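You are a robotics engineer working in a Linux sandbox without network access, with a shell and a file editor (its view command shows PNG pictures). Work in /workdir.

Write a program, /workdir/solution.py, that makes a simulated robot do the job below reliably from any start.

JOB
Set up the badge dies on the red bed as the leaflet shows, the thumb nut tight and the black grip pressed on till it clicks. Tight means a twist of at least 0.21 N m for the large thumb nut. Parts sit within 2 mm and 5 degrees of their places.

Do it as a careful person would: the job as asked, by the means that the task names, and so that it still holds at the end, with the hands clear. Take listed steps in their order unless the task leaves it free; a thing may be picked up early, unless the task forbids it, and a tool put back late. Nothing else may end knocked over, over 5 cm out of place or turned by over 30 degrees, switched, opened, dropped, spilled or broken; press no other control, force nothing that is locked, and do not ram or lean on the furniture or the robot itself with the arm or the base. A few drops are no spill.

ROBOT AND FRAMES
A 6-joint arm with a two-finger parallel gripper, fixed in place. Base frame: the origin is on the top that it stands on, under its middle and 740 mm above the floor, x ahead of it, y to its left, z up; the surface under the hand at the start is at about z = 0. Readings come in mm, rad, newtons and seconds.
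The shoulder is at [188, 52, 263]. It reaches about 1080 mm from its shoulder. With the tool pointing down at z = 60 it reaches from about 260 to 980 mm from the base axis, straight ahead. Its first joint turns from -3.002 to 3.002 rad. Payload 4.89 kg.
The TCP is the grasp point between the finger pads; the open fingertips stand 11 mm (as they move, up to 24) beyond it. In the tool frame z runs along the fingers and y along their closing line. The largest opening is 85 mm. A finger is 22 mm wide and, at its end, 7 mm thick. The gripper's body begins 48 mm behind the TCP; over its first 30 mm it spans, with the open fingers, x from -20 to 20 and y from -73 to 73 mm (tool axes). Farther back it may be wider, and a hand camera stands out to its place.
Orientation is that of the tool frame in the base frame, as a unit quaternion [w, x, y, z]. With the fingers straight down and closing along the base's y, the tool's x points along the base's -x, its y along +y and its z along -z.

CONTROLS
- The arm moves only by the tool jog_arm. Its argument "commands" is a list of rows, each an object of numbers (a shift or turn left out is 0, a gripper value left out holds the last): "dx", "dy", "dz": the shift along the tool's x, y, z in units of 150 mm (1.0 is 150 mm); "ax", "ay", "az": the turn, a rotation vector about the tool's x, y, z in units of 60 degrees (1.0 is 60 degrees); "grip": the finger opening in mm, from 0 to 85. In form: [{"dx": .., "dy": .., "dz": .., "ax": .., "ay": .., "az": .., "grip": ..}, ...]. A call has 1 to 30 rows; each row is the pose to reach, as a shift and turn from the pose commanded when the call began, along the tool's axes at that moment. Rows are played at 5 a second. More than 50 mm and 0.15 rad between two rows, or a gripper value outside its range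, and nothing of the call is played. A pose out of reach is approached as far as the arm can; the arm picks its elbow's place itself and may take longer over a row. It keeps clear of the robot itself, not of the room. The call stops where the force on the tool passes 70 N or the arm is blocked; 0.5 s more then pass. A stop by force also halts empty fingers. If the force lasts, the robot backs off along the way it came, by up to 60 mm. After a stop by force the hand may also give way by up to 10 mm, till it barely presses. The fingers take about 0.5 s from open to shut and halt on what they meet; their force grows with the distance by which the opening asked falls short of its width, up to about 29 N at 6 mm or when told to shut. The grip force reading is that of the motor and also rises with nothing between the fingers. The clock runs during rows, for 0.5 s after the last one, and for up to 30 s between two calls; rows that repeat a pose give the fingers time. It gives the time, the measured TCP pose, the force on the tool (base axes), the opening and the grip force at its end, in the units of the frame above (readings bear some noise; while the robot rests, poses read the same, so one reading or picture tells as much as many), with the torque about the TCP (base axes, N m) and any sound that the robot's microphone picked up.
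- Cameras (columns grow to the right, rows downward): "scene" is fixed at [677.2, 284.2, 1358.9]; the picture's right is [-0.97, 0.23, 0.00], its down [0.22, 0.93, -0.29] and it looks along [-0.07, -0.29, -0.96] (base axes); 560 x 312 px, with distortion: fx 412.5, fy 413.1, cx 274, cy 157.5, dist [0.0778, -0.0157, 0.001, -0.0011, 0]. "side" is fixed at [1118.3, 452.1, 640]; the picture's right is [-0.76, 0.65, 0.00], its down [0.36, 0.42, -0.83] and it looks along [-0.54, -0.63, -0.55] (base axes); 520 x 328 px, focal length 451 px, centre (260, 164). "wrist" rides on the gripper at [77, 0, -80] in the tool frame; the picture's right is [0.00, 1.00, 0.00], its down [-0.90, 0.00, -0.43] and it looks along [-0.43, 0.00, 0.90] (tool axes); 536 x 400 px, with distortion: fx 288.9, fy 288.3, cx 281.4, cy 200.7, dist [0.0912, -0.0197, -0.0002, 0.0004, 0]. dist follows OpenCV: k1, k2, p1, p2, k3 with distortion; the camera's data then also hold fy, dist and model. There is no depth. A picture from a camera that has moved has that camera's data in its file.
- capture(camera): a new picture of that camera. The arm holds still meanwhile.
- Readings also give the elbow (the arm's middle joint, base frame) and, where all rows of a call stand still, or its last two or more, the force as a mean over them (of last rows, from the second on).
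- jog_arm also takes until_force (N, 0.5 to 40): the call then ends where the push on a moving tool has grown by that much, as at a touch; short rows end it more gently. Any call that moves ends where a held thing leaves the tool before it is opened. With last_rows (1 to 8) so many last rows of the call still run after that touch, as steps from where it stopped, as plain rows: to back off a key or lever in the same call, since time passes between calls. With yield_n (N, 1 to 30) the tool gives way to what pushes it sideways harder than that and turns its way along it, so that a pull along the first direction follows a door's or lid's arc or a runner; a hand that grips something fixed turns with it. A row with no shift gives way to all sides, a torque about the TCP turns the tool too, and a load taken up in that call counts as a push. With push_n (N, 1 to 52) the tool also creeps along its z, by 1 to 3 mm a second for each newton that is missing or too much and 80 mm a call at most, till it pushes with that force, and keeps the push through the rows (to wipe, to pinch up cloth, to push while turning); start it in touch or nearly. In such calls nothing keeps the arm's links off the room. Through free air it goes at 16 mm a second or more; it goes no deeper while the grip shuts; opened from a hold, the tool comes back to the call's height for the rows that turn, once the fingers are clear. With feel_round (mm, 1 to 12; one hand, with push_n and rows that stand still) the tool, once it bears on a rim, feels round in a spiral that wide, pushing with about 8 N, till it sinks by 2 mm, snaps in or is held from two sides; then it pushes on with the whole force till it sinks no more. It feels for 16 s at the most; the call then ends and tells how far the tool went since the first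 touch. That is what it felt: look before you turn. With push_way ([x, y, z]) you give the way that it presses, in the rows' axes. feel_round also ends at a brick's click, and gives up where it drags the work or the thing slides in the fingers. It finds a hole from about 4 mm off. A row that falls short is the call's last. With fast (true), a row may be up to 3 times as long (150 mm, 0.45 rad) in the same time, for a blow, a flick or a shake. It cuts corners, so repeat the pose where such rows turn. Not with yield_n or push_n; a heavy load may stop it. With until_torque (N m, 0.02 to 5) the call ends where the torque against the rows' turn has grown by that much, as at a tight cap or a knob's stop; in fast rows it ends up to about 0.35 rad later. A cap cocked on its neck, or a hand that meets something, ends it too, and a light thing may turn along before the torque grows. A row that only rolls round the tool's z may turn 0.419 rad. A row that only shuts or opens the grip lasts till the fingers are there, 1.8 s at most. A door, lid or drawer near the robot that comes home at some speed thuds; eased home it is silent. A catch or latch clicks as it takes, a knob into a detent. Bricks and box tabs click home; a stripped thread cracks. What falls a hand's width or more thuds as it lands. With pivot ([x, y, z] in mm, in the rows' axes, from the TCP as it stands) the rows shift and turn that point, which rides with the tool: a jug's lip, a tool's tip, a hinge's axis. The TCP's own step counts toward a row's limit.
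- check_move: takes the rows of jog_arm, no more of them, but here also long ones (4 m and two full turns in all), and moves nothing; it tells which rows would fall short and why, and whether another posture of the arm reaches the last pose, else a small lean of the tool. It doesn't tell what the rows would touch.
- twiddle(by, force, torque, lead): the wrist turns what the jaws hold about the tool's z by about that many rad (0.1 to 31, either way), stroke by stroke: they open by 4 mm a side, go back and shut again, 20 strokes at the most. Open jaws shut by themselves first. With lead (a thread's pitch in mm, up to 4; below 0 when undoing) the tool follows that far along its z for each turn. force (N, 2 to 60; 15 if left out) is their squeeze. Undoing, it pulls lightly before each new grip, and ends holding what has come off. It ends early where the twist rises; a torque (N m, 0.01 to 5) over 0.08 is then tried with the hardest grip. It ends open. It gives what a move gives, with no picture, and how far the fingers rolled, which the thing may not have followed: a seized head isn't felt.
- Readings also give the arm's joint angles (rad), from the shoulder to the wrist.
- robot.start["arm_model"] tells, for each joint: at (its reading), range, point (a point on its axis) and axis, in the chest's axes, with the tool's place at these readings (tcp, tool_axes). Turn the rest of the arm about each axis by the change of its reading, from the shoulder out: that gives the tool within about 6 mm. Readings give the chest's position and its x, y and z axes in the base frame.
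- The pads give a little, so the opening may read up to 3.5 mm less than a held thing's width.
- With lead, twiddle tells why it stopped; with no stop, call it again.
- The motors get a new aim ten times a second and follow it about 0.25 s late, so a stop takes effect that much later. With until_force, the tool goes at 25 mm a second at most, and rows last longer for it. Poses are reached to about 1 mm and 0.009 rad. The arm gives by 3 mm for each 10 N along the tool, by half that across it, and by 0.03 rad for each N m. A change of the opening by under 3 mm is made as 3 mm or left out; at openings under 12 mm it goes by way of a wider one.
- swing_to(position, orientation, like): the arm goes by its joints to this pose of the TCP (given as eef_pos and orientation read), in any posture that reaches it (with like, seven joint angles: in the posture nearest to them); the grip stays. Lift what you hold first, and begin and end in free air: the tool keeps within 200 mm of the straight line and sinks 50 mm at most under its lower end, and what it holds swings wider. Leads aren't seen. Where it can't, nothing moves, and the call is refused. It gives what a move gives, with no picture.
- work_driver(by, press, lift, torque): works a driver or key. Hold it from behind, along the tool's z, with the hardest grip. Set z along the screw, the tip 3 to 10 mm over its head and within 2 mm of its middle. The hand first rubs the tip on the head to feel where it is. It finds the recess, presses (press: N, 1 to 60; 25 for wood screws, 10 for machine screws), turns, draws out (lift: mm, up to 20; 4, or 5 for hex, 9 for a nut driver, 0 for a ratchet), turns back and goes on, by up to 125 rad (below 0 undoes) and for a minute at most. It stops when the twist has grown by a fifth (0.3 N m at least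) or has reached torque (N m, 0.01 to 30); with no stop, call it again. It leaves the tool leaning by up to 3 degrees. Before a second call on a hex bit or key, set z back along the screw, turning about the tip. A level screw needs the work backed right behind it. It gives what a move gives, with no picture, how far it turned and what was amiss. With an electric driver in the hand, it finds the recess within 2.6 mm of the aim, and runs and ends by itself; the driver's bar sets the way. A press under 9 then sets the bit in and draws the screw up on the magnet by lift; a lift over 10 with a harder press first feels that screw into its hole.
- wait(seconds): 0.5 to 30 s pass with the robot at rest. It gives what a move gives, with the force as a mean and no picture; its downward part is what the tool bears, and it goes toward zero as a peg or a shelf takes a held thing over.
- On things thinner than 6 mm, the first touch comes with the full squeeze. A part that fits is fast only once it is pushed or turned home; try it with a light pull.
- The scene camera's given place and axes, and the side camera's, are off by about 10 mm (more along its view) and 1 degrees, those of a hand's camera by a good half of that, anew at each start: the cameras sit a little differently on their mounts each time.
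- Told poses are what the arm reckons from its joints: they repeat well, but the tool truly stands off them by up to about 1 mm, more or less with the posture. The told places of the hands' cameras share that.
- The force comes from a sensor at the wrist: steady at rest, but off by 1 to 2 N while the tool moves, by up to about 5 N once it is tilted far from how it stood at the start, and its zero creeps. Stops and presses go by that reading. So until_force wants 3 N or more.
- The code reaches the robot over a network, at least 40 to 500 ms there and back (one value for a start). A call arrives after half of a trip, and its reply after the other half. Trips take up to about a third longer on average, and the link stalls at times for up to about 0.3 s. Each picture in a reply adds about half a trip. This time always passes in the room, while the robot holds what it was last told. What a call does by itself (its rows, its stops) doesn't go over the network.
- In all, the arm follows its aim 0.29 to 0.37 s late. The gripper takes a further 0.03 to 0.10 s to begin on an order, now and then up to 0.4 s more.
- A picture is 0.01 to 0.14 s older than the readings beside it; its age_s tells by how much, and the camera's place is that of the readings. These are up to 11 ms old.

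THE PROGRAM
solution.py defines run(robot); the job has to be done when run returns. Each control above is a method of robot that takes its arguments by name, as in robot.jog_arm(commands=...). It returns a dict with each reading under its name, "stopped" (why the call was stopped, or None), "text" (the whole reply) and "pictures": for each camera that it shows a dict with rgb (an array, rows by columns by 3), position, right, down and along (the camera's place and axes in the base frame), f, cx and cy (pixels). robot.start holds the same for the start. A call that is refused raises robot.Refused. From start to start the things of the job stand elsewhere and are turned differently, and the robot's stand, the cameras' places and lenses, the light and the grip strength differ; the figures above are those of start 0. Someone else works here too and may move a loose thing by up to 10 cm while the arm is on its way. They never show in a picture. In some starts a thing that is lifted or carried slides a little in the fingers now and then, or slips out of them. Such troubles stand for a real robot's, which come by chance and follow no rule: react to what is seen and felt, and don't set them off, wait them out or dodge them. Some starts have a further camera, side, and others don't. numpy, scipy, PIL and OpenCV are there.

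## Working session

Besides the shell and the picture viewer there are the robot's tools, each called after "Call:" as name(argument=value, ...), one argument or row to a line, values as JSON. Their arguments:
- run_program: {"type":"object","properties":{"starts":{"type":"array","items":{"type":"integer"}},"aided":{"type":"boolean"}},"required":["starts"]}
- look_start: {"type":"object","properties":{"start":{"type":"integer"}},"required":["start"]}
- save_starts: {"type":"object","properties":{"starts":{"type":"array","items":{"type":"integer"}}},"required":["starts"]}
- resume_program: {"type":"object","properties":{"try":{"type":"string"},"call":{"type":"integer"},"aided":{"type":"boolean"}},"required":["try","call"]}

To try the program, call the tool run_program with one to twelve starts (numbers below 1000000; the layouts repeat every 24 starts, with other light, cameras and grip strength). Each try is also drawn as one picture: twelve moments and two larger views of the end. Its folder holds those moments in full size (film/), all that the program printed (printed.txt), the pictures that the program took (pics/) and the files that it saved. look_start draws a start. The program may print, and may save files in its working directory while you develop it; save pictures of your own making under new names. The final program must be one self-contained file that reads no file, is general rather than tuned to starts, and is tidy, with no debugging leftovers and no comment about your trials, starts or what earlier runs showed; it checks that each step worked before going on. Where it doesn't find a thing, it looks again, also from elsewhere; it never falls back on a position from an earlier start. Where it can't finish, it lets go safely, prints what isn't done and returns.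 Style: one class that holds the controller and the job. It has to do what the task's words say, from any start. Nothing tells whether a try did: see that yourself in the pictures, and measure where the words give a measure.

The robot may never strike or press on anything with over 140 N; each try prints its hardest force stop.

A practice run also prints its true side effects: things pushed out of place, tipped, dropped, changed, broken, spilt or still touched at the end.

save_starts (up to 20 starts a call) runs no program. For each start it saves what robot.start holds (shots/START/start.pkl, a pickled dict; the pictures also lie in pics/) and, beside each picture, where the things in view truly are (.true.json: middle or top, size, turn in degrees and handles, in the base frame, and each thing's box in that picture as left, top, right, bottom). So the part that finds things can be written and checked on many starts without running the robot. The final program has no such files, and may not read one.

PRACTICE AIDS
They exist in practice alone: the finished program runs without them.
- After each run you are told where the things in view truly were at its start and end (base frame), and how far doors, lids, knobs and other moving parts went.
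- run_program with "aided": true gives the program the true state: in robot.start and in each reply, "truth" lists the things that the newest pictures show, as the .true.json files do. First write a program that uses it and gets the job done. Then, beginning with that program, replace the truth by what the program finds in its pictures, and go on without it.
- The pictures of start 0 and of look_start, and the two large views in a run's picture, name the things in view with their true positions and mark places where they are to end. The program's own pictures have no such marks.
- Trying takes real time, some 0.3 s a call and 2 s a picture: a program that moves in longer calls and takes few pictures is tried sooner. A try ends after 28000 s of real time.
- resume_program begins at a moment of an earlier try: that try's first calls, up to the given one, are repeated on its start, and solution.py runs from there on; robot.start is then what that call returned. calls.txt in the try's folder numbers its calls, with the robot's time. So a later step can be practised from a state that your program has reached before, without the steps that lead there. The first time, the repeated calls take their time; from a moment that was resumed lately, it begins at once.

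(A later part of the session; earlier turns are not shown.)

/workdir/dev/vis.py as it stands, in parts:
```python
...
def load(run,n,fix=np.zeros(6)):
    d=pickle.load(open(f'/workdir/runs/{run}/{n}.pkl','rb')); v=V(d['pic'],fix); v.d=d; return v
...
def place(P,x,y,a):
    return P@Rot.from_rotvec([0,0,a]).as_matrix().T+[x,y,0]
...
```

```bash
cd /workdir; cat dev/p3_view.py dev/p4_motion.py
```

```text
def make_view(picture, mount=np.zeros(6)):
    """A picture with its camera's pose and lens, and its colours relative to the wooden top."""
    u, _, v = np.linalg.svd(np.column_stack([picture[k] for k in ("right", "down", "along")]))
    rgb = np.asarray(picture["rgb"], np.float32)
    view = Record(told=frame(picture["position"], u @ v), rgb=rgb,
                  focal=np.array([picture["f"], picture.get("fy", picture["f"])]),
                  centre=np.array([picture["cx"], picture["cy"]]),
                  dist=np.array(picture.get("dist", np.zeros(5)), float),
                  clear=np.ones(rgb.shape[:2], np.float32))
    logs = np.log(cv2.GaussianBlur(rgb, (0, 0), 0.6) + 8)
    tones = np.dstack([logs[..., 0] - logs[..., 1], logs[..., 2] - logs[..., 1], logs[..., 1]])
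    red, blue, light = tones.transpose(2, 0, 1)
    wooden = (red > 0.05) & (red < 0.5) & (blue < -0.2) & (blue > -0.8) & (light > 4.2)
    wood = np.median(tones[wooden] if wooden.mean() > 0.02 else tones.reshape(-1, 3), axis=0)
    view.tones = tones - wood
    remount(view, mount)
    return view


def remount(view, mount):
    """Corrects the told camera pose by a shift and a turn in the camera's own axes."""
    view.place = to_world(view.told, mount[:3])
    view.axes = view.told.axes @ rotation(mount[3:])


def project(view, points):
    """The pixels of points; those far outside the field of view come out off the picture."""
    local = to_local(view, points)
    depth = np.maximum(local[..., 2], 1e-3)
    x, y = np.clip(local[..., 0] / depth, -1.6, 1.6), np.clip(local[..., 1] / depth, -1.6, 1.6)
    k1, k2, p1, p2, k3 = view.dist
    r = x * x + y * y
    gain = 1 + r * (k1 + r * (k2 + r * k3))
    bent = [x * gain + 2 * p1 * x * y + p2 * (r + 2 * x * x),
            y * gain + 2 * p2 * x * y + p1 * (r + 2 * y * y)]
    return np.stack(bent, -1) * view.focal + view.centre


def sample(image, pixels, interpolation=cv2.INTER_LINEAR):
    """An image's values at a 2-D array of pixels, zero off the picture."""
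    pixels = pixels.astype(np.float32)
    return cv2.remap(image, pixels[..., 0], pixels[..., 1], interpolation)


def mask_hand(view, tool, gap):
    """Marks what the fingers and their links hide in a picture of the hand camera."""
    tip, half = fingertip(gap), gap / 2
    stations = [(11.5, half - 0.3, half + 8, tip + 0.5), (12.5, half - 0.3, half + 15, tip - 20),
                (14, half - 0.3, half + 24, tip - 39), (21, 0.6 * half, 75, -45)]
    for side in (-1, 1):
        for pair in zip(stations, stations[1:]):
            corners = [(sx * x, side * y, z) for x, inner, outer, z in pair
                       for sx in (-1, 1) for y in (inner, outer)]
            pixels = project(view, to_world(tool, corners))
            cv2.fillConvexPoly(view.clear, cv2.convexHull(np.int32(np.round(pixels))), 0)
    view.clear[:3] = view.clear[-3:] = view.clear[:, :3] = view.clear[:, -3:] = 0


def ramp(values, low, high):
    """Rises from 0 at low to 1 at high, whichever of the two is greater."""
    return np.clip((values - low) / (high - low), 0, 1).astype(np.float32)


def colour_match(view, colour):
    """How well each pixel matches a named colour, from 0 to 1."""
    red, blue, light = view.tones.transpose(2, 0, 1)
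    if colour == "red":
        return ramp(red + blue, 0.3, 0.55) * ramp(red, -0.05, 0.1)
    neutral = ramp(blue, 0.1, 0.25) * ramp(red, 0.0, -0.1)
    if colour == "white":
        return neutral * ramp(light, -0.1, 0.15)
    return neutral


def grid_around(centre, reach, cell):
    """A level grid of points about a centre: rows along y, columns along x."""
    ticks = np.arange(-round(reach / cell), round(reach / cell) + 1) * cell
    x, y = np.meshgrid(ticks, ticks)
    return np.dstack([x, y, 0 * x]) + centre


def seen_from_above(views, colour, grid):
    """The views' mean colour match on a grid, and where any of them sees the grid."""
    total, weight = 0.0, 0.0
    for view in views:
        pixels = project(view, grid)
        clear = sample(view.clear, pixels)
        total = total + clear * sample(colour_match(view, colour), pixels)
        weight = weight + clear
    return total / (weight + 1e-6), np.minimum(weight, 1)


def best_patch(image, grid, inside, around, angles, allowed=True):
    """Where a rectangle holds a colour and the rest of a larger one lacks it: (score, pose).

    The rectangles are given as (half length, least y, greatest y) in the pose's frame.
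    """
    cell = grid[0, 1, 0] - grid[0, 0, 0]
    spots = grid_around(np.zeros(3), np.hypot(around[0], np.abs(around[1:]).max()) + cell, cell)
    best = (-1.0, None)
    for angle in angles:
        x, y, _ = (spots @ turned(angle)).transpose(2, 0, 1)
        inner, outer = (ramp(np.minimum(half - abs(x), np.minimum(y - low, high - y)),
                             -cell / 2, cell / 2) for half, low, high in (inside, around))
        kernel = inner / inner.sum() - (outer - inner) / (outer - inner).sum()
        scores = cv2.filter2D(image, -1, kernel, borderType=cv2.BORDER_CONSTANT) * allowed
        index = np.unravel_index(scores.argmax(), scores.shape)
        if scores[index] > best[0]:
            best = (float(scores[index]), frame(grid[index], turned(angle)))
    return best


def edge_profiles(view, image, points, tangents, reach):
    """An image's slope across a projected outline, at offsets of up to reach pixels."""
    pixels = project(view, points)
    along = unit(project(view, points + 0.3 * tangents) - pixels)
    normals = np.column_stack([-along[:, 1], along[:, 0]])
    offsets = np.arange(-reach - 0.75, reach + 0.76, 0.25)
    lines = pixels[:, None] + offsets[None, :, None] * normals[:, None]
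    values = sum(sample(image, lines + k * along[:, None], cv2.INTER_CUBIC) for k in (-0.8, 0, 0.8))
    values = values.reshape(*lines.shape[:2], -1) / 3
    clear = sample(view.clear, lines)[:, 2:-2] > 0.99
    return Record(pixels=pixels, normals=normals, offsets=offsets[2:-2], clear=clear,
                  slopes=(values[:, 4:] - values[:, :-4]) * clear[..., None])


def nearest_edges(profiles, strength, reach):
    """The strongest nearby peak of each profile: its pixel and its strength."""
    peaks = np.zeros_like(strength)
    middle = strength[:, 1:-1]
    peaks[:, 1:-1] = middle * ((middle >= strength[:, 2:]) & (middle >= strength[:, :-2])
                               & profiles.clear[:, 2:] & profiles.clear[:, :-2])
    index = (peaks * np.exp(-0.5 * (profiles.offsets / reach) ** 2)).argmax(1)
    rows, index = np.arange(len(index)), np.clip(index, 1, strength.shape[1] - 2)
    before, at, after = (strength[rows, index + k] for k in (-1, 0, 1))
    fine = np.clip(0.5 * (after - before) / (2 * at - before - after + 1e-6), -1, 1)
    offsets = profiles.offsets[index] + 0.25 * fine
    return profiles.pixels + offsets[:, None] * profiles.normals, peaks[rows, index]


def rectangle_edges(length, width, z, skip=0.0):
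    """Points and outward normals along a rectangle, without the middle of its short sides."""
    long = np.arange(-length / 2 + 5, length / 2 - 4, 4.0)
    short = np.linspace(-width / 2 + 4, width / 2 - 4, 25)
    short = short[abs(short) >= skip]
    points, normals = [], []
    for side in (-1, 1):
        points += [(x, side * width / 2, z) for x in long]
        points += [(side * length / 2, y, z) for y in short]
        normals += [(0, side, 0)] * len(long) + [(side, 0, 0)] * len(short)
    return np.array(points, float), np.array(normals, float)


def bed_outline(view, middle):
    """The bed's rounded top edges as a camera sees them, and which of them face away from it."""
    points, normals = rectangle_edges(BED_LENGTH - 2 * BED_FILLET, BED_WIDTH - 2 * BED_FILLET,
                                      BED_TOP - BED_FILLET, skip=15)
    points, normals = to_world(middle, points), normals @ middle.axes.T
    tangents, rays = np.cross(UP, normals), points - view.place
    grazing = unit(np.cross(rays, tangents))
    return points + BED_FILLET * grazing, tangents, (rays * normals).sum(1) > 0


def fit_bed_and_mount(views, middle):
    """Fits the bed's pose and the hand camera's offset on its mount to several views at once."""
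    def apply(values):
        for view in views:
            remount(view, values[:6])
        return frame(level(values[6:8]), turned(values[8]))

    def misses(values):
        bed = apply(values)
        parts = [((project(view, bed_outline(view, bed)[0][used]) - pixels) * normals).sum(1)
                 for view, (used, pixels, normals) in zip(views, edges)]
        return np.concatenate(parts + [values[:6] / [8, 8, 8, 0.02, 0.02, 0.02]])

    values = np.r_[np.zeros(6), middle.place[:2], heading(middle)]
    for reach in (36, 20, 8, 4, 2):
        bed, edges = apply(values), []
        for view in views:
            points, tangents, far = bed_outline(view, bed)
            image = (view.rgb @ np.float32([1, -1.5, 0.4]) if reach < 10
                     else 80 * colour_match(view, "red"))
            profiles = edge_profiles(view, image, points, tangents, reach)
            pixels, strength = nearest_edges(profiles, -profiles.slopes[..., 0], reach)
            used = far & (strength > 6)
            edges.append((used, pixels[used], profiles.normals[used]))
        fit = least_squares(misses, values, loss="cauchy", f_scale=reach / 5, x_scale="jac",
                            max_nfev=20)
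        values = fit.x
    agreeing = np.count_nonzero(abs(fit.fun) < 0.6) / len(views)
    return apply(values), values[:6], agreeing


class BadgeDieSetter:
    """The arm's controller and the job."""

    def __init__(self, robot):
        self.robot = robot
        self.shoulder = (np.array(robot.start["chest position"], float)
                         + robot.start["arm_model"]["point"][0])
        self.mount = np.zeros(6)
        self.bed = None
        self.leaflet = None
        self.loose = {}
        self.held = None
        self.done = []
        self.note(robot.start)
        self.adopt_measured_pose()

    # Readings and plain moves

    def note(self, reply):
        w, x, y, z = reply["orientation"]
        self.tool = frame(reply["eef_pos"], Rotation.from_quat([x, y, z, w]).as_matrix())
        self.gap = reply["finger_gap"]
        self.reply = reply
        return reply

    def adopt_measured_pose(self):
        """Takes the measured pose as the commanded one, after a call that ended on its own."""
        self.aim = frame(self.tool.place, self.tool.axes)
        joints, axes = self.reply["joint angles"], self.tool.axes
        rough = np.pi + joints[0] - joints[-1]
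        yaw = rough + wrapped(np.arctan2(axes[0, 1], -axes[1, 1]) - rough)
        self.pose = tool_pose(self.tool.place, yaw, float(np.arcsin(-axes[2, 0])))

    def rows(self, poses, grip=None):
        rows = []
        for pose in poses:
            shift = to_local(self.aim, pose.place) / 150
            turn = rotation_vector(self.aim.axes.T @ pose.axes) / np.radians(60)
            rows.append(dict(zip(("dx", "dy", "dz", "ax", "ay", "az"),
                                 map(float, np.r_[shift, turn]))))
            if grip is not None:
                rows[-1]["grip"] = float(grip)
        return rows

    def follow(self, poses, grip=None, **options):
        """Runs through tool poses; returns why the arm stopped on the way, or None."""
        for first in range(0, len(poses), 22):
            chunk = poses[first:first + 22]
            reply = self.note(self.robot.jog_arm(commands=self.rows(chunk, grip), **options))
            goal = chunk[-1]
            miss = self.tool.place - goal.place
            if reply["stopped"] or np.linalg.norm(miss) > 10:
                self.adopt_measured_pose()
                return reply["stopped"] or "the arm fell short"
            # The arm lands within a step of the commanded pose, so only the mean miss is drift.
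            drift = rotation(0.3 * rotation_vector(self.tool.axes @ goal.axes.T))
            self.aim, self.pose = frame(goal.place + 0.3 * miss, drift @ goal.axes), goal
        return None

    def move(self, pose, step=30.0, grip=None, **options):
        return self.follow(in_steps(self.pose, pose, step) + [pose], grip, **options)

    def settle(self, pose, tolerance=0.55):
        """Repeats the approach to a pose till the measured one agrees with it."""
        for _ in range(4):
            slant = np.linalg.norm(rotation_vector(self.tool.axes @ pose.axes.T))
            miss = self.tool.place - pose.place
            if np.hypot(*miss[:2]) < tolerance and abs(miss[2]) < 1.0 and slant < 0.011:
                return
            self.move(pose)

    def set_grip(self, gap):
        self.note(self.robot.jog_arm(commands=[{"grip": float(gap)}]))

    # Planning

    def posture(self, pose):
        """The arm's span, its last joint's angle and spheres on its links at a tool pose."""
        wrist = pose.place - HAND * pose.axes[:, 2] - self.shoulder
        bearing = (np.arctan2(wrist[1], wrist[0])
                   - np.arcsin(min(WRIST_OFFSET / np.hypot(*wrist[:2]), 1)))
        left = turned(bearing)[:, 1]
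        knuckle = wrist - WRIST_LINK * unit(np.cross(pose.axes[:, 2], left)) - WRIST_OFFSET * left
        span = np.linalg.norm(knuckle)
        along = np.clip((span ** 2 + UPPER_ARM ** 2 - FOREARM ** 2) / (2 * span), 0, UPPER_ARM)
        elbow = (along * knuckle + np.sqrt(UPPER_ARM ** 2 - along ** 2)
                 * np.cross(knuckle, left)) / span
        centres = [elbow + (knuckle - elbow) * share for share in np.linspace(0, 1, 7)]
        centres += [knuckle + WRIST_OFFSET * left * share for share in (-0.1, 0.5, 1)] + [wrist]
        rough = np.pi + bearing - pose.yaw
        roll = rough + wrapped(np.arctan2(left @ pose.axes[:, 0], left @ pose.axes[:, 1]) - rough)
        return Record(span=span * np.sign(knuckle @ turned(bearing)[:, 0]), roll=roll,
                      centres=np.array(centres) + self.shoulder, radius=50.0)

    def facing(self, place, yaw, tilt=0.0):
        """A tool pose, its yaw shifted by whole turns into the last joint's range."""
        roll = self.posture(tool_pose(place, yaw, tilt)).roll
        return tool_pose(place, yaw + roll - wrapped(roll), tilt)

    def room(self, pose, gap):
        """The least margin that a pose leaves to the leaflet and the arm's limits."""
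        arm = self.posture(pose)
        margins = [15 + arm.span - SPAN_LIMITS[0], 15 + SPAN_LIMITS[1] - arm.span,
                   15 + 300 * (ROLL_LIMIT - abs(arm.roll))]
        if min(margins) < 15:
            return min(margins) - 100
        if self.leaflet is None:
            return 100.0
        hand = hand_spheres(gap)
        return min((distance_to_leaflet(self.leaflet, to_world(pose, hand[:, :3]))
                    - hand[:, 3]).min(),
                   distance_to_leaflet(self.leaflet, arm.centres).min() - arm.radius)

    def bed_blocks(self):
        middle = frame(to_world(self.bed, [BED_MIDDLE, 0, 0]), self.bed.axes)
        return [block(middle, BED_LENGTH, BED_WIDTH, BED_TOP),
                block(middle, BED_LENGTH + 44, 24, 9.0),
                block(middle, 216 if self.done else 44, 48, ASSEMBLY_TOP)]

    def route(self, goal, via, gap):
        """Tool poses to a goal: straight up, across at a height that clears all, straight down."""
        corners = np.array([self.pose.place] + via + [goal.place])[:, :2]
        lengths = np.r_[0, np.cumsum(np.linalg.norm(np.diff(corners, axis=0), axis=1) + 1e-6)]
        count = int(np.ceil(max(lengths[-1] / (25 if self.held else 36), 1,
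                                np.hypot(goal.yaw - self.pose.yaw, goal.tilt - self.pose.tilt)
                                / 0.135)))
        across = []
        for share in np.linspace(0, 1, count + 1):
            pose = between(self.pose, goal, share)
            pose.place[:2] = [np.interp(share * lengths[-1], lengths, c) for c in corners.T]
            pose.place[2] = max(pose.place[2], self.least_height(pose, gap))
            across.append(pose)
        poses = [self.pose]
        for pose in [across[0]] + across + [across[-1], goal]:
            poses += in_steps(poses[-1], pose, 25 if pose.place[2] < 100 and self.held else 44)
        return poses[1:] + [goal]

    def least_height(self, pose, gap):
        """How high the TCP has to travel at a spot: low over the table, higher near the bed."""
        if self.leaflet is None:
            return LEAFLET_HEIGHT + 45
        if self.held is None:
            return ASSEMBLY_TOP + 15 + fingertip(gap)
        near = distance_across(self.bed_blocks()[-1], pose.place) - self.held.radius
        return self.held.hang + float(np.interp(near, [35, 75], [ASSEMBLY_TOP + 6, 34]))

    def travel(self, goal, grip=None):
        """Goes to a pose by the shortest route that keeps clear; returns why it stopped, or None."""
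        gap = self.gap if grip is None else max(grip, self.gap)
        detours = [[]]
        if self.bed is not None:
            feet = [to_world(self.bed, [np.clip(to_local(self.bed, pose.place)[0], -150, 300), 0, 0])
                    for pose in (self.pose, goal)]
            detours += [feet[:1], feet[1:], feet, [self.bed.place]]
        wanted = min(25, self.room(self.pose, gap) - 1, self.room(goal, gap) - 1)
        best = (-np.inf, None)
        for via in detours:
            poses = self.route(goal, via, gap)
            room = min(self.room(pose, gap) for pose in poses)
            if room > best[0]:
                best = (room, poses)
            if room >= wanted:
                break
        return self.follow(best[1], grip)

    def viewpoint(self, target, height, slant, yaws, tilts=(0.0, -0.25, 0.25, 0.5)):
        """The handiest pose that puts the camera at a height, seeing a point at a slant."""
        options = []
        for tilt in tilts:
            for yaw in yaws:
                for extra in (0.0, 0.25, 0.5):
                    if not -0.06 < slant + extra - tilt < 0.6:
                        continue
                    back = (height - target[2]) * np.tan(slant + extra)
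                    camera = level(target, height) + back * turned(yaw)[:, 0]
                    pose = self.facing(camera - tool_pose(UP, yaw, tilt).axes @ CAMERA_PLACE,
                                       yaw, tilt)
                    cost = (max(0, 35 - self.room(pose, 85)) / 5 + 4 * extra + 2 * abs(tilt)
                            + 0.5 * abs(wrapped(yaw - yaws[0])) + 0.1 * abs(pose.yaw - self.pose.yaw))
                    options.append((cost, pose))
        return min(options, key=lambda option: option[0])[1]

    # Looking

    def look(self, camera="wrist"):
        return self.view_of(self.robot.capture(camera=camera), camera)

    def view_of(self, reply, camera):
        if camera != "wrist":
            return make_view(reply["pictures"][camera])
        view = make_view(reply["pictures"][camera], self.mount)
        view.tool = self.tool
        mask_hand(view, self.tool, self.gap)
        return view

    def look_at(self, target, height, slant, yaws):
        self.travel(self.viewpoint(target, height, slant, yaws))
        return self.look()

    def all_yaws(self, first):
        return first + np.radians([0, 30, -30, 60, -60, 90, -90, 120, -120, 150, -150, 180])

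    def toward_base(self, point):
        """The yaw that puts the camera between the robot and a point."""
        return float(np.arctan2(*(self.shoulder - point)[1::-1]))

    def spot_bed(self, views, centre, reach, cell):
        grid = grid_around(level(centre, BED_TOP), reach, cell)
        red, _ = seen_from_above(views, "red", grid)
        white, _ = seen_from_above(views, "white", grid)
        half = np.array([BED_LENGTH, -BED_WIDTH, BED_WIDTH]) / 2
        score, pose = best_patch(red, grid, half, half + [25, -25, 25],
                                 np.radians(np.arange(0, 180, 4)),
                                 1 - 0.8 * cv2.blur(white, (int(200 / cell),) * 2))
        return frame(level(pose.place), pose.axes) if score > 0.3 else None

    def find_bed(self):
        """Finds the bed roughly, in the fixed cameras or else by sweeping the hand's over the table."""
        self.travel(shifted(self.pose, UP * max(0, SURVEY_HEIGHT - self.pose.place[2])), grip=85)
        start = self.robot.start
        views = [self.view_of(start, name) for name in ("scene", "side") if name in start["pictures"]]
        hints = [self.spot_bed([view], self.shoulder, 1000, 6) for view in views]
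        bearing = self.toward_base(self.pose.place) + np.pi
        spots = [hint.place for hint in hints if hint is not None]
        spots += [level(self.shoulder) + 550 * turned(bearing + turn)[:, 0] for turn in (0, 0.7, -0.7)]
        for spot in spots:
            views.append(self.look_at(spot, SURVEY_HEIGHT + 80, 0.2, [self.toward_base(spot)]))
            middle = self.spot_bed(views[-1:], spot, 350, 3)
            if middle is not None:
                return middle, views
        raise RuntimeError("the red bed was not found")

    def find_leaflet(self, views, middle):
        """Finds the leaflet by its foot, where white paper meets the wooden top."""
        grid = grid_around(middle.place, 480, 3)
        paper, _ = seen_from_above(views, "white", grid)
        half, local, found = LEAFLET_WIDTH / 2, to_local(middle, grid), []
        for side in (1, -1):
            angles = heading(middle) + np.radians(np.arange(-30, 31, 1.5) + (0 if side > 0 else 180))
            found.append(best_patch(paper, grid, (half, 0, 15), (half + 60, -15, 15), angles,
                                    side * local[..., 1] > 70))
        return max(found, key=lambda option: option[0])

    def survey(self, middle, across=0.0):
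        """Three overlapping pictures of the table along the bed, from above the leaflet's height."""
        spots = [to_world(middle, [along, across, 0]) for along in (-290, 0, 290)]
        spots.sort(key=lambda spot: apart(spot, self.shoulder))
        return [self.look_at(spot, SURVEY_HEIGHT + 80, 0.15, self.all_yaws(self.toward_base(spot)))
                for spot in spots]

    def calibrate(self, middle):
        """Circles the bed to find its exact pose and how the hand camera sits on its mount."""
        views, home = [], self.toward_base(middle.place)
        home += wrapped(2 * (heading(middle) - home)) / 2
        rounds = ([(-2.3, 160, 0.3), (-1.2, 240, 0.4), (0, 160, 0.45), (1.2, 160, 0.25),
                   (2.3, 230, 0.3)], [(1.7, 200, 0.3), (0.6, 230, 0.2), (-0.6, 170, 0.3)])
        for stations in rounds:
            for turn, height, slant in stations:
                yaws = home + turn + np.array([0, 0.25, -0.25, 0.5, -0.5])
                views.append(self.look_at(level(middle.place, BED_TOP), height + BED_TOP, slant, yaws))
            fitted, self.mount, agreeing = fit_bed_and_mount(views, middle)
            if agreeing > 35:
                break
        else:
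            raise RuntimeError("the bed's outline could not be measured")
        ends = [fitted.axes, fitted.axes @ turned(np.pi)]
        beds = [frame(fitted.place - BED_MIDDLE * axes[:, 0], axes) for axes in ends]
        tips = np.array([[STUD_TOP, PIN_TOP]])
        self.bed = min(beds, key=lambda bed: sum(
            sample(view.tones[..., 0], project(view, to_world(bed, tips))).sum() for view in views))
        return views

    def get_bearings(self):
        middle, views = self.find_bed()
        overview = self.survey(middle)
        score, leaflet = self.find_leaflet(overview, middle)
        self.leaflet = leaflet
        close = self.calibrate(middle)
        for view in overview:
            remount(view, self.mount)
        score, self.leaflet = self.find_leaflet(overview + close, middle)
        self.score = score
        return overview, close
```

```bash
cd /workdir; cat dev/dbg.py dev/collect.py; ls runs; ls runs/012_start25 | head -60
```

```text
import pickle, time as _time, builtins
_log=open('log.txt','w')
def log(*a): builtins.print(*a,file=_log,flush=True)
class Spy:
    def __init__(s, robot, save=True):
        s.r=robot; s.start=robot.start; s.Refused=robot.Refused; s.n=0; s.calls=0; s.truth={}; s.job=None; s.save=save; s.tag=''
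        s.take(robot.start)
    def take(s,o):
        for t in o.get('truth') or []: s.truth[t['name']]=t
    def __getattr__(s,k):
        f=getattr(s.r,k)
        def g(**kw):
            o=f(**kw); s.calls+=1
            if k=='capture':
                s.take(o); s.n+=1
                if s.save:
                    import inspect
                    chain=[f.function for f in inspect.stack()[1:7]]
                    j=s.job
                    pickle.dump(dict(reply=o,camera=kw['camera'],chain=chain,tag=s.tag,call=s.calls,mount=j.mount,bed=j.bed,leaflet=j.leaflet,held=j.held,tool=j.tool,gap=j.gap,done=list(j.done)),open(f'v{s.n:03d}.pkl','wb'))
            elif k!='check_move':
                heard=[l for l in o['text'].split('\n') if l.startswith('heard')]
                if heard or (o.get('stopped') and 'until_force' not in kw): log(f'   [{s.calls}] {k}',heard,o.get('stopped'),o['eef_pos'])
            return o
        return g
def run(robot):
    spy=Spy(robot); j=BadgeDieSetter(spy); spy.job=j
    t=_time.process_time()
    j.get_bearings()
    L=spy.truth.get('leaflet')
    log('cpu',round(_time.process_time()-t,1),'mount',j.mount.round(3),'bed',j.bed.place.round(1),round(np.degrees(heading(j.bed)),2),'leaf',round(j.score,2),j.leaflet.place.round(),round(np.degrees(heading(j.leaflet))))
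    if L:
        ya=np.radians(L['yaw']); log('   true leaf',(np.array(L['centre'][:2])+96.5*np.array([np.sin(ya),-np.cos(ya)])).round(),L['yaw'])
    spy.tag='scene'; j.look('scene')
    for n in ['die plate','nylon collar','large thumb nut','flat die','cupped die','blue die ring','green die ring','plate grip']:
        c=np.array(spy.truth[n]['centre']); spy.tag='above '+n
        j.look_at(c,190,0.08,j.all_yaws(j.toward_base(c))); c=np.array(spy.truth[n]['centre'])
        opts=[]
        for tilt in (0,.15,.3,.45,-.15,-.3,-.45):
            for k,yaw in enumerate(j.all_yaws(j.toward_base(c))):
                p=j.facing(level(c,2*c[2]+16)-tool_pose(UP,yaw,tilt).axes[:,2]*20,yaw,tilt)
                opts.append((max(0,25-j.room(p,60))+10*abs(tilt)+0.05*k,p))
        cost,p=min(opts,key=lambda o:o[0]); spy.tag='hover '+n
        r=j.travel(p,grip=60); j.look()
        if p.tilt or r or cost>1: log(n,round(cost,1),p.tilt,r,np.round(j.tool.place-p.place,1),j.reply['joint angles'])
002_start1
004_start0
005_start0
006_start0
007_start0
008_start0
009_start0
010_start1
010_start13
010_start5
010_start6
010_start7
010_start9
011_start13
012_start25
012_start29
012_start30
012_start31
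012_start33
012_start41
012_start43
calls.txt
film
film.png
log.txt
pics
printed.txt
solution.py
v001.pkl
v002.pkl
v003.pkl
v004.pkl
v005.pkl
v006.pkl
v007.pkl
v008.pkl
v009.pkl
v010.pkl
v011.pkl
v012.pkl
v013.pkl
v014.pkl
v015.pkl
v016.pkl
v017.pkl
v018.pkl
v019.pkl
v020.pkl
v021.pkl
v022.pkl
v023.pkl
v024.pkl
v025.pkl
v026.pkl
```

```bash
cd /workdir; cat dev/mech.py dev/vis.py; cat runs/012_start25/log.txt; python3 - <<'E'
import pickle,glob
for f in sorted(glob.glob('runs/012_start25/v*.pkl')):
    d=pickle.load(open(f,'rb'))
    print(f[-8:],d['camera'],d['tag'],d['chain'][:4],d['tool'].place.round(),d['gap'],[t['name'] for t in d['reply'].get('truth',[])])
print(d['reply']['truth'])
E
```

```text
import numpy as np, cv2, pickle
from scipy.spatial.transform import Rotation as Rot

CAM_T=np.array([77.,0,-80])
def down(yaw,tilt=0.0):
    """tool x points along base direction yaw (deg); tilt turns tool z toward -x tool"""
    a=np.radians(yaw)
    x=np.array([np.cos(a),np.sin(a),0]);z=np.array([0,0,-1.]);y=np.cross(z,x)
    R=np.column_stack([x,y,z])
    return R@Rot.from_rotvec([0,-np.radians(tilt),0]).as_matrix()
class B:
    def __init__(s,robot):
        s.r=robot; s.note(robot.start); s.p=s.mp.copy(); s.R=s.mR.copy(); s.n=0; s.shots=[]
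    def note(s,o):
        s.o=o
        if 'eef_pos' in o:
            s.mp=np.array(o['eef_pos'],float); w,x,y,z=o['orientation']; s.mR=Rot.from_quat([x,y,z,w]).as_matrix()
        return o
    def rows(s,p,R,step=45,astep=0.14,grip=None):
        d=s.R.T@(np.array(p,float)-s.p); rv=Rot.from_matrix(s.R.T@R).as_rotvec()
        n=max(1,int(np.ceil(max(np.linalg.norm(d)/step,np.linalg.norm(rv)/astep))))
        out=[]
        for i in range(1,n+1):
            a=d*i/n/150; b=rv*i/n/np.radians(60)
            row=dict(dx=a[0],dy=a[1],dz=a[2],ax=b[0],ay=b[1],az=b[2])
            if grip is not None: row['grip']=grip
            out.append({k:float(v) for k,v in row.items()})
        return out
    def go(s,p,R=None,step=45,grip=None,hold=0,**kw):
        R=s.R if R is None else R
        rows=s.rows(p,R,step,grip=grip)
        if len(rows)+hold>30:
            mid=s.R@Rot.from_rotvec(Rot.from_matrix(s.R.T@R).as_rotvec()/2).as_matrix()
            s.go((s.p+np.array(p))/2,mid,step,grip,**kw)
            return s.go(p,R,step,grip,hold,**kw)
        o=s.note(s.r.jog_arm(commands=rows+[rows[-1]]*hold,**kw))
        if o['stopped'] or np.linalg.norm(s.mp-p)>4:
            print('STOP',o['stopped'],s.mp,p); s.p=s.mp.copy(); s.R=s.mR.copy()
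        else: s.p=np.array(p,float); s.R=R
        return o
    def shot(s,name,cam='wrist'):
        o=s.r.capture(camera=cam); pic=o['pictures'][cam]
        pickle.dump(dict(pic=pic,p=s.mp,R=s.mR,truth=o.get('truth'),gap=s.o.get('finger_gap')),open(name+'.pkl','wb'))
        cv2.imwrite('my_'+name+'.png',pic['rgb'][:,:,::-1])
        return o
    def look(s,target,dist,yaw,tilt,name):
        R=down(yaw,tilt); along=R@np.array([-0.43,0,0.903])
        p=np.array(target,float)-along*dist-R@CAM_T
        s.go(p,R); return s.shot(name)
    def exact(s,p,R=None,n=3,tag=''):
        R=s.R if R is None else R; p=np.array(p,float)
        s.go(p,R,hold=1)
        for i in range(n+1):
            e=p-s.mp; er=Rot.from_matrix(R@s.mR.T)
            pass
            if i==n or (np.linalg.norm(e[:2])<0.6 and np.abs(e[2])<0.8 and er.magnitude()<0.009): print('  err',e.round(1),i); break
            s.go(s.p+0.7*e,Rot.from_rotvec(er.as_rotvec()*.6).as_matrix()@s.R,hold=1)
    def turnto(s,p,y0,y1):
        n=int(abs(y1-y0)//120)+1; p0=s.p.copy()
        for i in range(1,n+1): s.go(p0+(np.array(p)-p0)*i/n,down(y0+(y1-y0)*i/n))
    def grip(s,g):
        o=s.note(s.r.jog_arm(commands=[dict(grip=g)])); s.say('grip'); return o
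    def say(s,t):
        o=s.o; extra=[l for l in o['text'].split('\n') if l.split(':')[0] not in('time','eef_pos','orientation','contact_force','ft_torque','finger_gap','grasp_force','joint angles','elbow','chest position','chest axes') and not l.startswith('joints allow')]
        extra=[l[:60] if l.startswith('stopped in row') else l for l in extra if not l.startswith('mean force')]; print(t,o['time'],o['eef_pos'],'F',o['contact_force'],'T',o['ft_torque'],'gap',o['finger_gap'],o['grasp_force'],extra)
    def touch(s,dz,f,step=4):
        o=s.note(s.r.jog_arm(commands=s.rows(s.p-[0,0,dz],s.R,step),until_force=f)); s.say('touch')
        if o['stopped']: s.p[2]=s.mp[2]
        else: s.p[2]-=dz
a=180-1.02; ex=np.array([np.cos(np.radians(a)),np.sin(np.radians(a)),0]); S=np.array([580.9,-159.6,0])
def where(b,n,cam='scene'):
    o=b.r.capture(camera=cam); t=[t for t in o['truth'] if t['name']==n]; print('   ',[(q['centre'],q['yaw'],q['tilt'],q['foot_top_z']) for q in t]); return t[0]['centre'] if t else None
def fetch(b,n,gap,z,k):
    print('---',n)
    c=where(b,n); b.go([c[0],c[1],110],down(a),grip=gap); c=where(b,n,'wrist') or where(b,n)
    for i in range(3):
        b.go([c[0]+60,c[1],70]); b.shot(k+'_above'); b.go([c[0],c[1],60]); c2=where(b,n,'wrist') or where(b,n)
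        if c2==c: break
        c=c2
    b.exact([c[0],c[1],z],down(a)); b.shot(k+'_open'); b.grip(0); b.shot(k+'_shut'); b.go(b.p+[0,0,65],hold=3); b.say('lift')
def put(b,n,u,z,gap,k,f=8):
    P=S+u*ex; b.go(P+[0,0,z+40]); b.exact(P+[0,0,z+27],down(a)); b.shot(k+'_over'); b.touch(31,f); where(b,n,'wrist')
import numpy as np, cv2, pickle
from scipy.spatial.transform import Rotation as Rot
from scipy.optimize import least_squares
class V:
    def __init__(s,pic,fix=np.zeros(6)):
        s.pic=pic; s.rgb=pic['rgb']; s.p0=np.array(pic['position'],float)
        u,_,vt=np.linalg.svd(np.column_stack([pic['right'],pic['down'],pic['along']])); s.R0=u@vt
        s.K=np.array([[pic['f'],0,pic['cx']],[0,pic.get('fy',pic['f']),pic['cy']],[0,0,1]]); s.D=np.array(pic.get('dist',np.zeros(5)),float)
        s.set(fix)
    def set(s,fix):
        s.p=s.p0+s.R0@fix[:3]; s.R=s.R0@Rot.from_rotvec(fix[3:6]).as_matrix()
    def proj(s,P):
        X=(np.asarray(P,float)-s.p)@s.R; x=X[...,0]/X[...,2];y=X[...,1]/X[...,2]
        k1,k2,p1,p2,k3=s.D;r=x*x+y*y;g=1+k1*r+k2*r*r
        x,y=x*g+2*p1*x*y+p2*(r+2*x*x),y*g+p1*(r+2*y*y)+2*p2*x*y
        return np.stack([s.K[0,0]*x+s.K[0,2],s.K[1,1]*y+s.K[1,2]],-1)
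    def ray(s,uv):
        n=cv2.undistortPointsIter(np.asarray(uv,float).reshape(-1,1,2),s.K,s.D,None,None,(3,30,1e-9)).reshape(-1,2)
        return np.c_[n,np.ones(len(n))]@s.R.T
    def onz(s,uv,z):
        d=s.ray(uv); return s.p+d*((z-s.p[2])/d[:,2:3])
    def flat(s,c,z,hw,hh,res,yaw=0):
        X,Y=np.meshgrid(np.arange(-hw,hw+1e-6,res),np.arange(hh,-hh-1e-6,-res)); a=np.radians(yaw)
        P=np.stack([c[0]+X*np.cos(a)-Y*np.sin(a),c[1]+X*np.sin(a)+Y*np.cos(a),X*0+z],-1); uv=s.proj(P).astype(np.float32)
        return cv2.remap(s.rgb,uv[...,0],uv[...,1],cv2.INTER_CUBIC)
def load(run,n,fix=np.zeros(6)):
    d=pickle.load(open(f'/workdir/runs/{run}/{n}.pkl','rb')); v=V(d['pic'],fix); v.d=d; return v
def measure(v,P,T,reach,img=None,sign=0):
    uv=v.proj(P); t=v.proj(P+T*0.3)-uv; t/=np.linalg.norm(t,axis=1)[:,None]+1e-9; n=np.c_[t[:,1],-t[:,0]]
    s=np.arange(-reach-1,reach+1.01,0.25)
    img=v.rgb.astype(np.float32) if img is None else img
    prof=0
    for k in (-0.8,0,0.8):
        g=(uv[:,None]+s[None,:,None]*n[:,None]+k*t[:,None]).astype(np.float32)
        prof=prof+cv2.remap(img,g[...,0],g[...,1],cv2.INTER_CUBIC,borderMode=cv2.BORDER_REPLICATE).reshape(len(uv),len(s),-1)/3
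    d=prof[:,4:]-prof[:,:-4]; s=s[2:-2]
    m=np.linalg.norm(d,axis=2) if not sign else np.maximum(sign*d[...,0],0)
    w=m*np.exp(-0.5*(s/reach)**2); w[:,[0,-1]]=0
    w[:,1:-1]*=(m[:,1:-1]>=m[:,2:])&(m[:,1:-1]>=m[:,:-2])
    k=np.clip(w.argmax(1),1,len(s)-2); i=np.arange(len(k)); a,b,c=m[i,k-1],m[i,k],m[i,k+1]
    off=s[k]+0.25*np.clip(0.5*(a-c)/(a-2*b+c-1e-9),-1,1)
    h,wd=v.rgb.shape[:2]
    ok=(w.max(1)>0)&(uv[:,0]>4)&(uv[:,0]<wd-5)&(uv[:,1]>4)&(uv[:,1]<h-5)&~((uv[:,1]>245)&((uv[:,0]<175)|(uv[:,0]>385)))
    return uv+off[:,None]*n,n,b*ok
def circ(c,r,z,n=40):
    a=np.linspace(0,2*np.pi,n,endpoint=False); return np.c_[c[0]+r*np.cos(a),c[1]+r*np.sin(a),a*0+z],np.c_[-np.sin(a),np.cos(a),a*0]
def place(P,x,y,a):
    return P@Rot.from_rotvec([0,0,a]).as_matrix().T+[x,y,0]
def rect(L,W,z,step=4):
    u=np.linspace(-1,1,50)*(L/2-6); w=np.linspace(-1,1,16)*(W/2-6)
    P=np.vstack([np.c_[u,u*0-W/2],np.c_[w*0+L/2,w],np.c_[u,u*0+W/2],np.c_[w*0-L/2,w]])
    N=np.repeat([[0,-1,0],[1,0,0],[0,1,0],[-1,0,0]],[50,16,50,16],0)
    return np.c_[P,np.full(len(P),z)],N.astype(float)
cpu 2.9 mount [ 8.440e-01 -4.292e+00  9.300e-02  1.000e-03  1.200e-02 -8.000e-03] bed [ 551.7 -261.9    0. ] 177.5 leaf 0.74 [ 438. -474.    0.] 176
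   true leaf [ 434. -471.] 176.0
v001.pkl wrist  ['look', 'look_at', 'find_bed', 'get_bearings'] [ 523. -267.  326.] 85.1 ['die plate', 'nylon collar', 'flat die', 'blue die ring', 'cupped die', 'green die ring', 'large thumb nut', 'plate grip', 'leaflet']
v002.pkl wrist  ['look', 'look_at', 'survey', 'get_bearings'] [ 261. -259.  324.] 85.1 ['die plate', 'nylon collar', 'flat die', 'blue die ring', 'cupped die', 'green die ring', 'large thumb nut', 'plate grip', 'leaflet']
v003.pkl wrist  ['look', 'look_at', 'survey', 'get_bearings'] [ 554. -274.  325.] 85.1 ['die plate', 'nylon collar', 'flat die', 'blue die ring', 'cupped die', 'green die ring', 'large thumb nut', 'plate grip', 'leaflet']
v004.pkl wrist  ['look', 'look_at', 'survey', 'get_bearings'] [ 844. -293.  325.] 85.1 ['die plate', 'nylon collar', 'flat die', 'blue die ring', 'cupped die', 'green die ring', 'large thumb nut', 'plate grip']
v005.pkl wrist  ['look', 'look_at', 'calibrate', 'get_bearings'] [ 520. -287.   96.] 85.1 ['die plate', 'nylon collar', 'flat die', 'blue die ring', 'cupped die', 'green die ring', 'large thumb nut', 'plate grip', 'leaflet']
v006.pkl wrist  ['look', 'look_at', 'calibrate', 'get_bearings'] [ 533. -245.  176.] 85.1 ['die plate', 'nylon collar', 'flat die', 'blue die ring', 'cupped die', 'green die ring', 'large thumb nut', 'plate grip', 'leaflet']
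v007.pkl wrist  ['look', 'look_at', 'calibrate', 'get_bearings'] [ 540. -267.   96.] 85.1 ['die plate', 'nylon collar', 'flat die', 'blue die ring', 'cupped die', 'green die ring', 'large thumb nut', 'plate grip', 'leaflet']
v008.pkl wrist  ['look', 'look_at', 'calibrate', 'get_bearings'] [ 555. -234.   96.] 85.1 ['die plate', 'nylon collar', 'flat die', 'blue die ring', 'cupped die', 'green die ring', 'large thumb nut', 'plate grip', 'leaflet']
v009.pkl wrist  ['look', 'look_at', 'calibrate', 'get_bearings'] [ 538. -262.  166.] 85.1 ['die plate', 'nylon collar', 'flat die', 'blue die ring', 'cupped die', 'green die ring', 'large thumb nut', 'plate grip', 'leaflet']
v010.pkl scene scene ['look', 'run', '<module>', '_run_code'] [ 538. -262.  166.] 85.1 ['die plate', 'nylon collar', 'flat die', 'blue die ring', 'cupped die', 'green die ring', 'large thumb nut', 'plate grip', 'leaflet']
v011.pkl wrist above die plate ['look', 'look_at', 'run', '<module>'] [ 568. -420.  110.] 85.1 ['die plate', 'nylon collar', 'flat die', 'blue die ring', 'cupped die', 'green die ring', 'large thumb nut', 'plate grip', 'leaflet']
v012.pkl wrist hover die plate ['look', 'run', '<module>', '_run_code'] [ 519. -380.   60.] 60.0 ['die plate', 'nylon collar', 'flat die', 'blue die ring', 'cupped die', 'green die ring', 'large thumb nut', 'plate grip', 'leaflet']
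v013.pkl wrist above nylon collar ['look', 'look_at', 'run', '<module>'] [ 866. -185.  110.] 60.0 ['die plate', 'nylon collar', 'flat die', 'blue die ring', 'cupped die', 'green die ring', 'large thumb nut', 'plate grip']
v014.pkl wrist hover nylon collar ['look', 'run', '<module>', '_run_code'] [ 806. -172.   47.] 60.0 ['die plate', 'nylon collar', 'flat die', 'blue die ring', 'cupped die', 'green die ring', 'large thumb nut', 'plate grip']
v015.pkl wrist above large thumb nut ['look', 'look_at', 'run', '<module>'] [ 865. -100.  110.] 60.0 ['die plate', 'nylon collar', 'flat die', 'blue die ring', 'cupped die', 'green die ring', 'large thumb nut', 'plate grip']
v016.pkl wrist hover large thumb nut ['look', 'run', '<module>', '_run_code'] [803. -92.  52.] 60.0 ['die plate', 'nylon collar', 'flat die', 'blue die ring', 'cupped die', 'green die ring', 'large thumb nut', 'plate grip']
v017.pkl wrist above flat die ['look', 'look_at', 'run', '<module>'] [ 280. -340.  109.] 60.0 ['die plate', 'nylon collar', 'flat die', 'blue die ring', 'cupped die', 'green die ring', 'large thumb nut', 'plate grip', 'leaflet', 'bead tube', 'paint bottle']
v018.pkl wrist hover flat die ['look', 'run', '<module>', '_run_code'] [ 246. -287.   62.] 60.0 ['die plate', 'nylon collar', 'flat die', 'blue die ring', 'cupped die', 'green die ring', 'large thumb nut', 'plate grip', 'leaflet', 'bead tube', 'paint bottle']
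v019.pkl wrist above cupped die ['look', 'look_at', 'run', '<module>'] [ 898. -292.  111.] 60.0 ['die plate', 'nylon collar', 'flat die', 'blue die ring', 'cupped die', 'green die ring', 'large thumb nut', 'plate grip', 'glitter jar']
v020.pkl wrist hover cupped die ['look', 'run', '<module>', '_run_code'] [ 915. -231.   62.] 60.0 ['die plate', 'nylon collar', 'flat die', 'blue die ring', 'cupped die', 'green die ring', 'large thumb nut', 'plate grip']
v021.pkl wrist above blue die ring ['look', 'look_at', 'run', '<module>'] [ 767. -420.  110.] 60.0 ['die plate', 'nylon collar', 'flat die', 'blue die ring', 'cupped die', 'green die ring', 'large thumb nut', 'plate grip', 'leaflet', 'glitter jar']
v022.pkl wrist hover blue die ring ['look', 'run', '<module>', '_run_code'] [ 713. -388.   52.] 60.0 ['die plate', 'nylon collar', 'flat die', 'blue die ring', 'cupped die', 'green die ring', 'large thumb nut', 'plate grip', 'leaflet']
v023.pkl wrist above green die ring ['look', 'look_at', 'run', '<module>'] [ 367. -332.  110.] 60.0 ['die plate', 'nylon collar', 'flat die', 'blue die ring', 'cupped die', 'green die ring', 'large thumb nut', 'plate grip', 'leaflet', 'bead tube']
v024.pkl wrist hover green die ring ['look', 'run', '<module>', '_run_code'] [ 324. -287.   53.] 60.0 ['die plate', 'nylon collar', 'flat die', 'blue die ring', 'cupped die', 'green die ring', 'large thumb nut', 'plate grip', 'leaflet', 'bead tube']
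v025.pkl wrist above plate grip ['look', 'look_at', 'run', '<module>'] [ 280. -406.  110.] 60.0 ['die plate', 'nylon collar', 'flat die', 'blue die ring', 'cupped die', 'green die ring', 'large thumb nut', 'plate grip', 'leaflet', 'bead tube', 'paint bottle']
v026.pkl wrist hover plate grip ['look', 'run', '<module>', '_run_code'] [ 250. -352.   62.] 60.0 ['die plate', 'nylon collar', 'flat die', 'blue die ring', 'cupped die', 'green die ring', 'large thumb nut', 'plate grip', 'leaflet', 'bead tube', 'paint bottle']
[{'name': 'die plate', 'centre': [519.0, -380.0, 12.0], 'size': [212.0, 46.0, 24.0], 'yaw': -15.0, 'tilt': 0, 'foot_top_z': [0.0, 24.0]}, {'name': 'nylon collar', 'centre': [806.0, -172.0, 6.0], 'size': [22.0, 22.0, 11.0], 'yaw': 33.0, 'tilt': 0, 'foot_top_z': [0.0, 11.0]}, {'name': 'flat die', 'centre': [246.0, -287.0, 13.0], 'size': [46.0, 46.0, 26.0], 'yaw': 112.0, 'tilt': 0, 'foot_top_z': [0.0, 26.0]}, {'name': 'blue die ring', 'centre': [714.0, -388.0, 8.0], 'size': [48.0, 48.0, 16.0], 'yaw': 83.0, 'tilt': 0, 'foot_top_z': [0.0, 16.0]}, {'name': 'cupped die', 'centre': [914.0, -231.0, 13.0], 'size': [46.0, 46.0, 26.0], 'yaw': 115.0, 'tilt': 0, 'foot_top_z': [0.0, 26.0]}, {'name': 'green die ring', 'centre': [324.0, -287.0, 8.0], 'size': [48.0, 48.0, 16.0], 'yaw': -6.0, 'tilt': 0, 'foot_top_z': [0.0, 16.0]}, {'name': 'large thumb nut', 'centre': [803.0, -92.0, 8.0], 'size': [30.0, 30.0, 15.0], 'yaw': 171.0, 'tilt': 0, 'foot_top_z': [0.0, 15.0]}, {'name': 'plate grip', 'centre': [250.0, -352.0, 13.0], 'size': [22.0, 22.0, 26.0], 'yaw': 37.0, 'tilt': 0, 'foot_top_z': [0.0, 26.0]}, {'name': 'leaflet', 'centre': [427.0, -567.0, 133.0], 'size': [420.0, 193.0, 265.0], 'yaw': 176.0, 'tilt': 0, 'foot_top_z': [0.0, 265.0]}, {'name': 'bead tube', 'centre': [-26.0,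 -471.0, 37.0], 'size': [27.0, 27.0, 74.0], 'yaw': 160.0, 'tilt': 0, 'foot_top_z': [0.0, 74.0]}, {'name': 'paint bottle', 'centre': [-59.0, -589.0, 47.0], 'size': [33.0, 31.0, 94.0], 'yaw': -157.0, 'tilt': 0, 'foot_top_z': [0.0, 94.0]}]
```

View /workdir/start0/pics/000_scene.png

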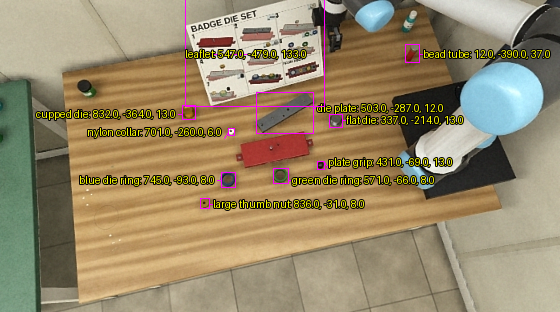

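```bash
cd /workdir/dev; cat > lib.py <<'E'
import pickle,glob,sys,subprocess
import numpy as np, cv2
RUNS=['011_start13']+[f'012_start{n}' for n in (25,29,30,31,33,41,43)]
def loadrun(r):
    return [pickle.load(open(f,'rb')) for f in sorted(glob.glob(f'/workdir/runs/{r}/v*.pkl'))]
def rgb(d): return d['reply']['pictures'][d['camera']]['rgb']
def montage(ims,cols,name,scale=1):
    h=max(i.shape[0] for i in ims); w=max(i.shape[1] for i in ims)
    rows=-(-len(ims)//cols); M=np.zeros((rows*h,cols*w,3),np.uint8)
    for k,i in enumerate(ims):
        if i.ndim==2: i=np.dstack([i]*3)
        M[k//cols*h:k//cols*h+i.shape[0],k%cols*w:k%cols*w+i.shape[1]]=np.clip(i,0,255)
    if scale!=1: M=cv2.resize(M,None,fx=scale,fy=scale,interpolation=cv2.INTER_CUBIC if scale>1 else cv2.INTER_AREA)
    cv2.imwrite(name,M[:,:,::-1])
E
python3 - <<'E'
from lib import *
D=loadrun('012_start25')
montage([rgb(D[i]) for i in (1,2,3,10,11,16,17,18,19)],3,'a.png')
E
```

```text
(no output)
```

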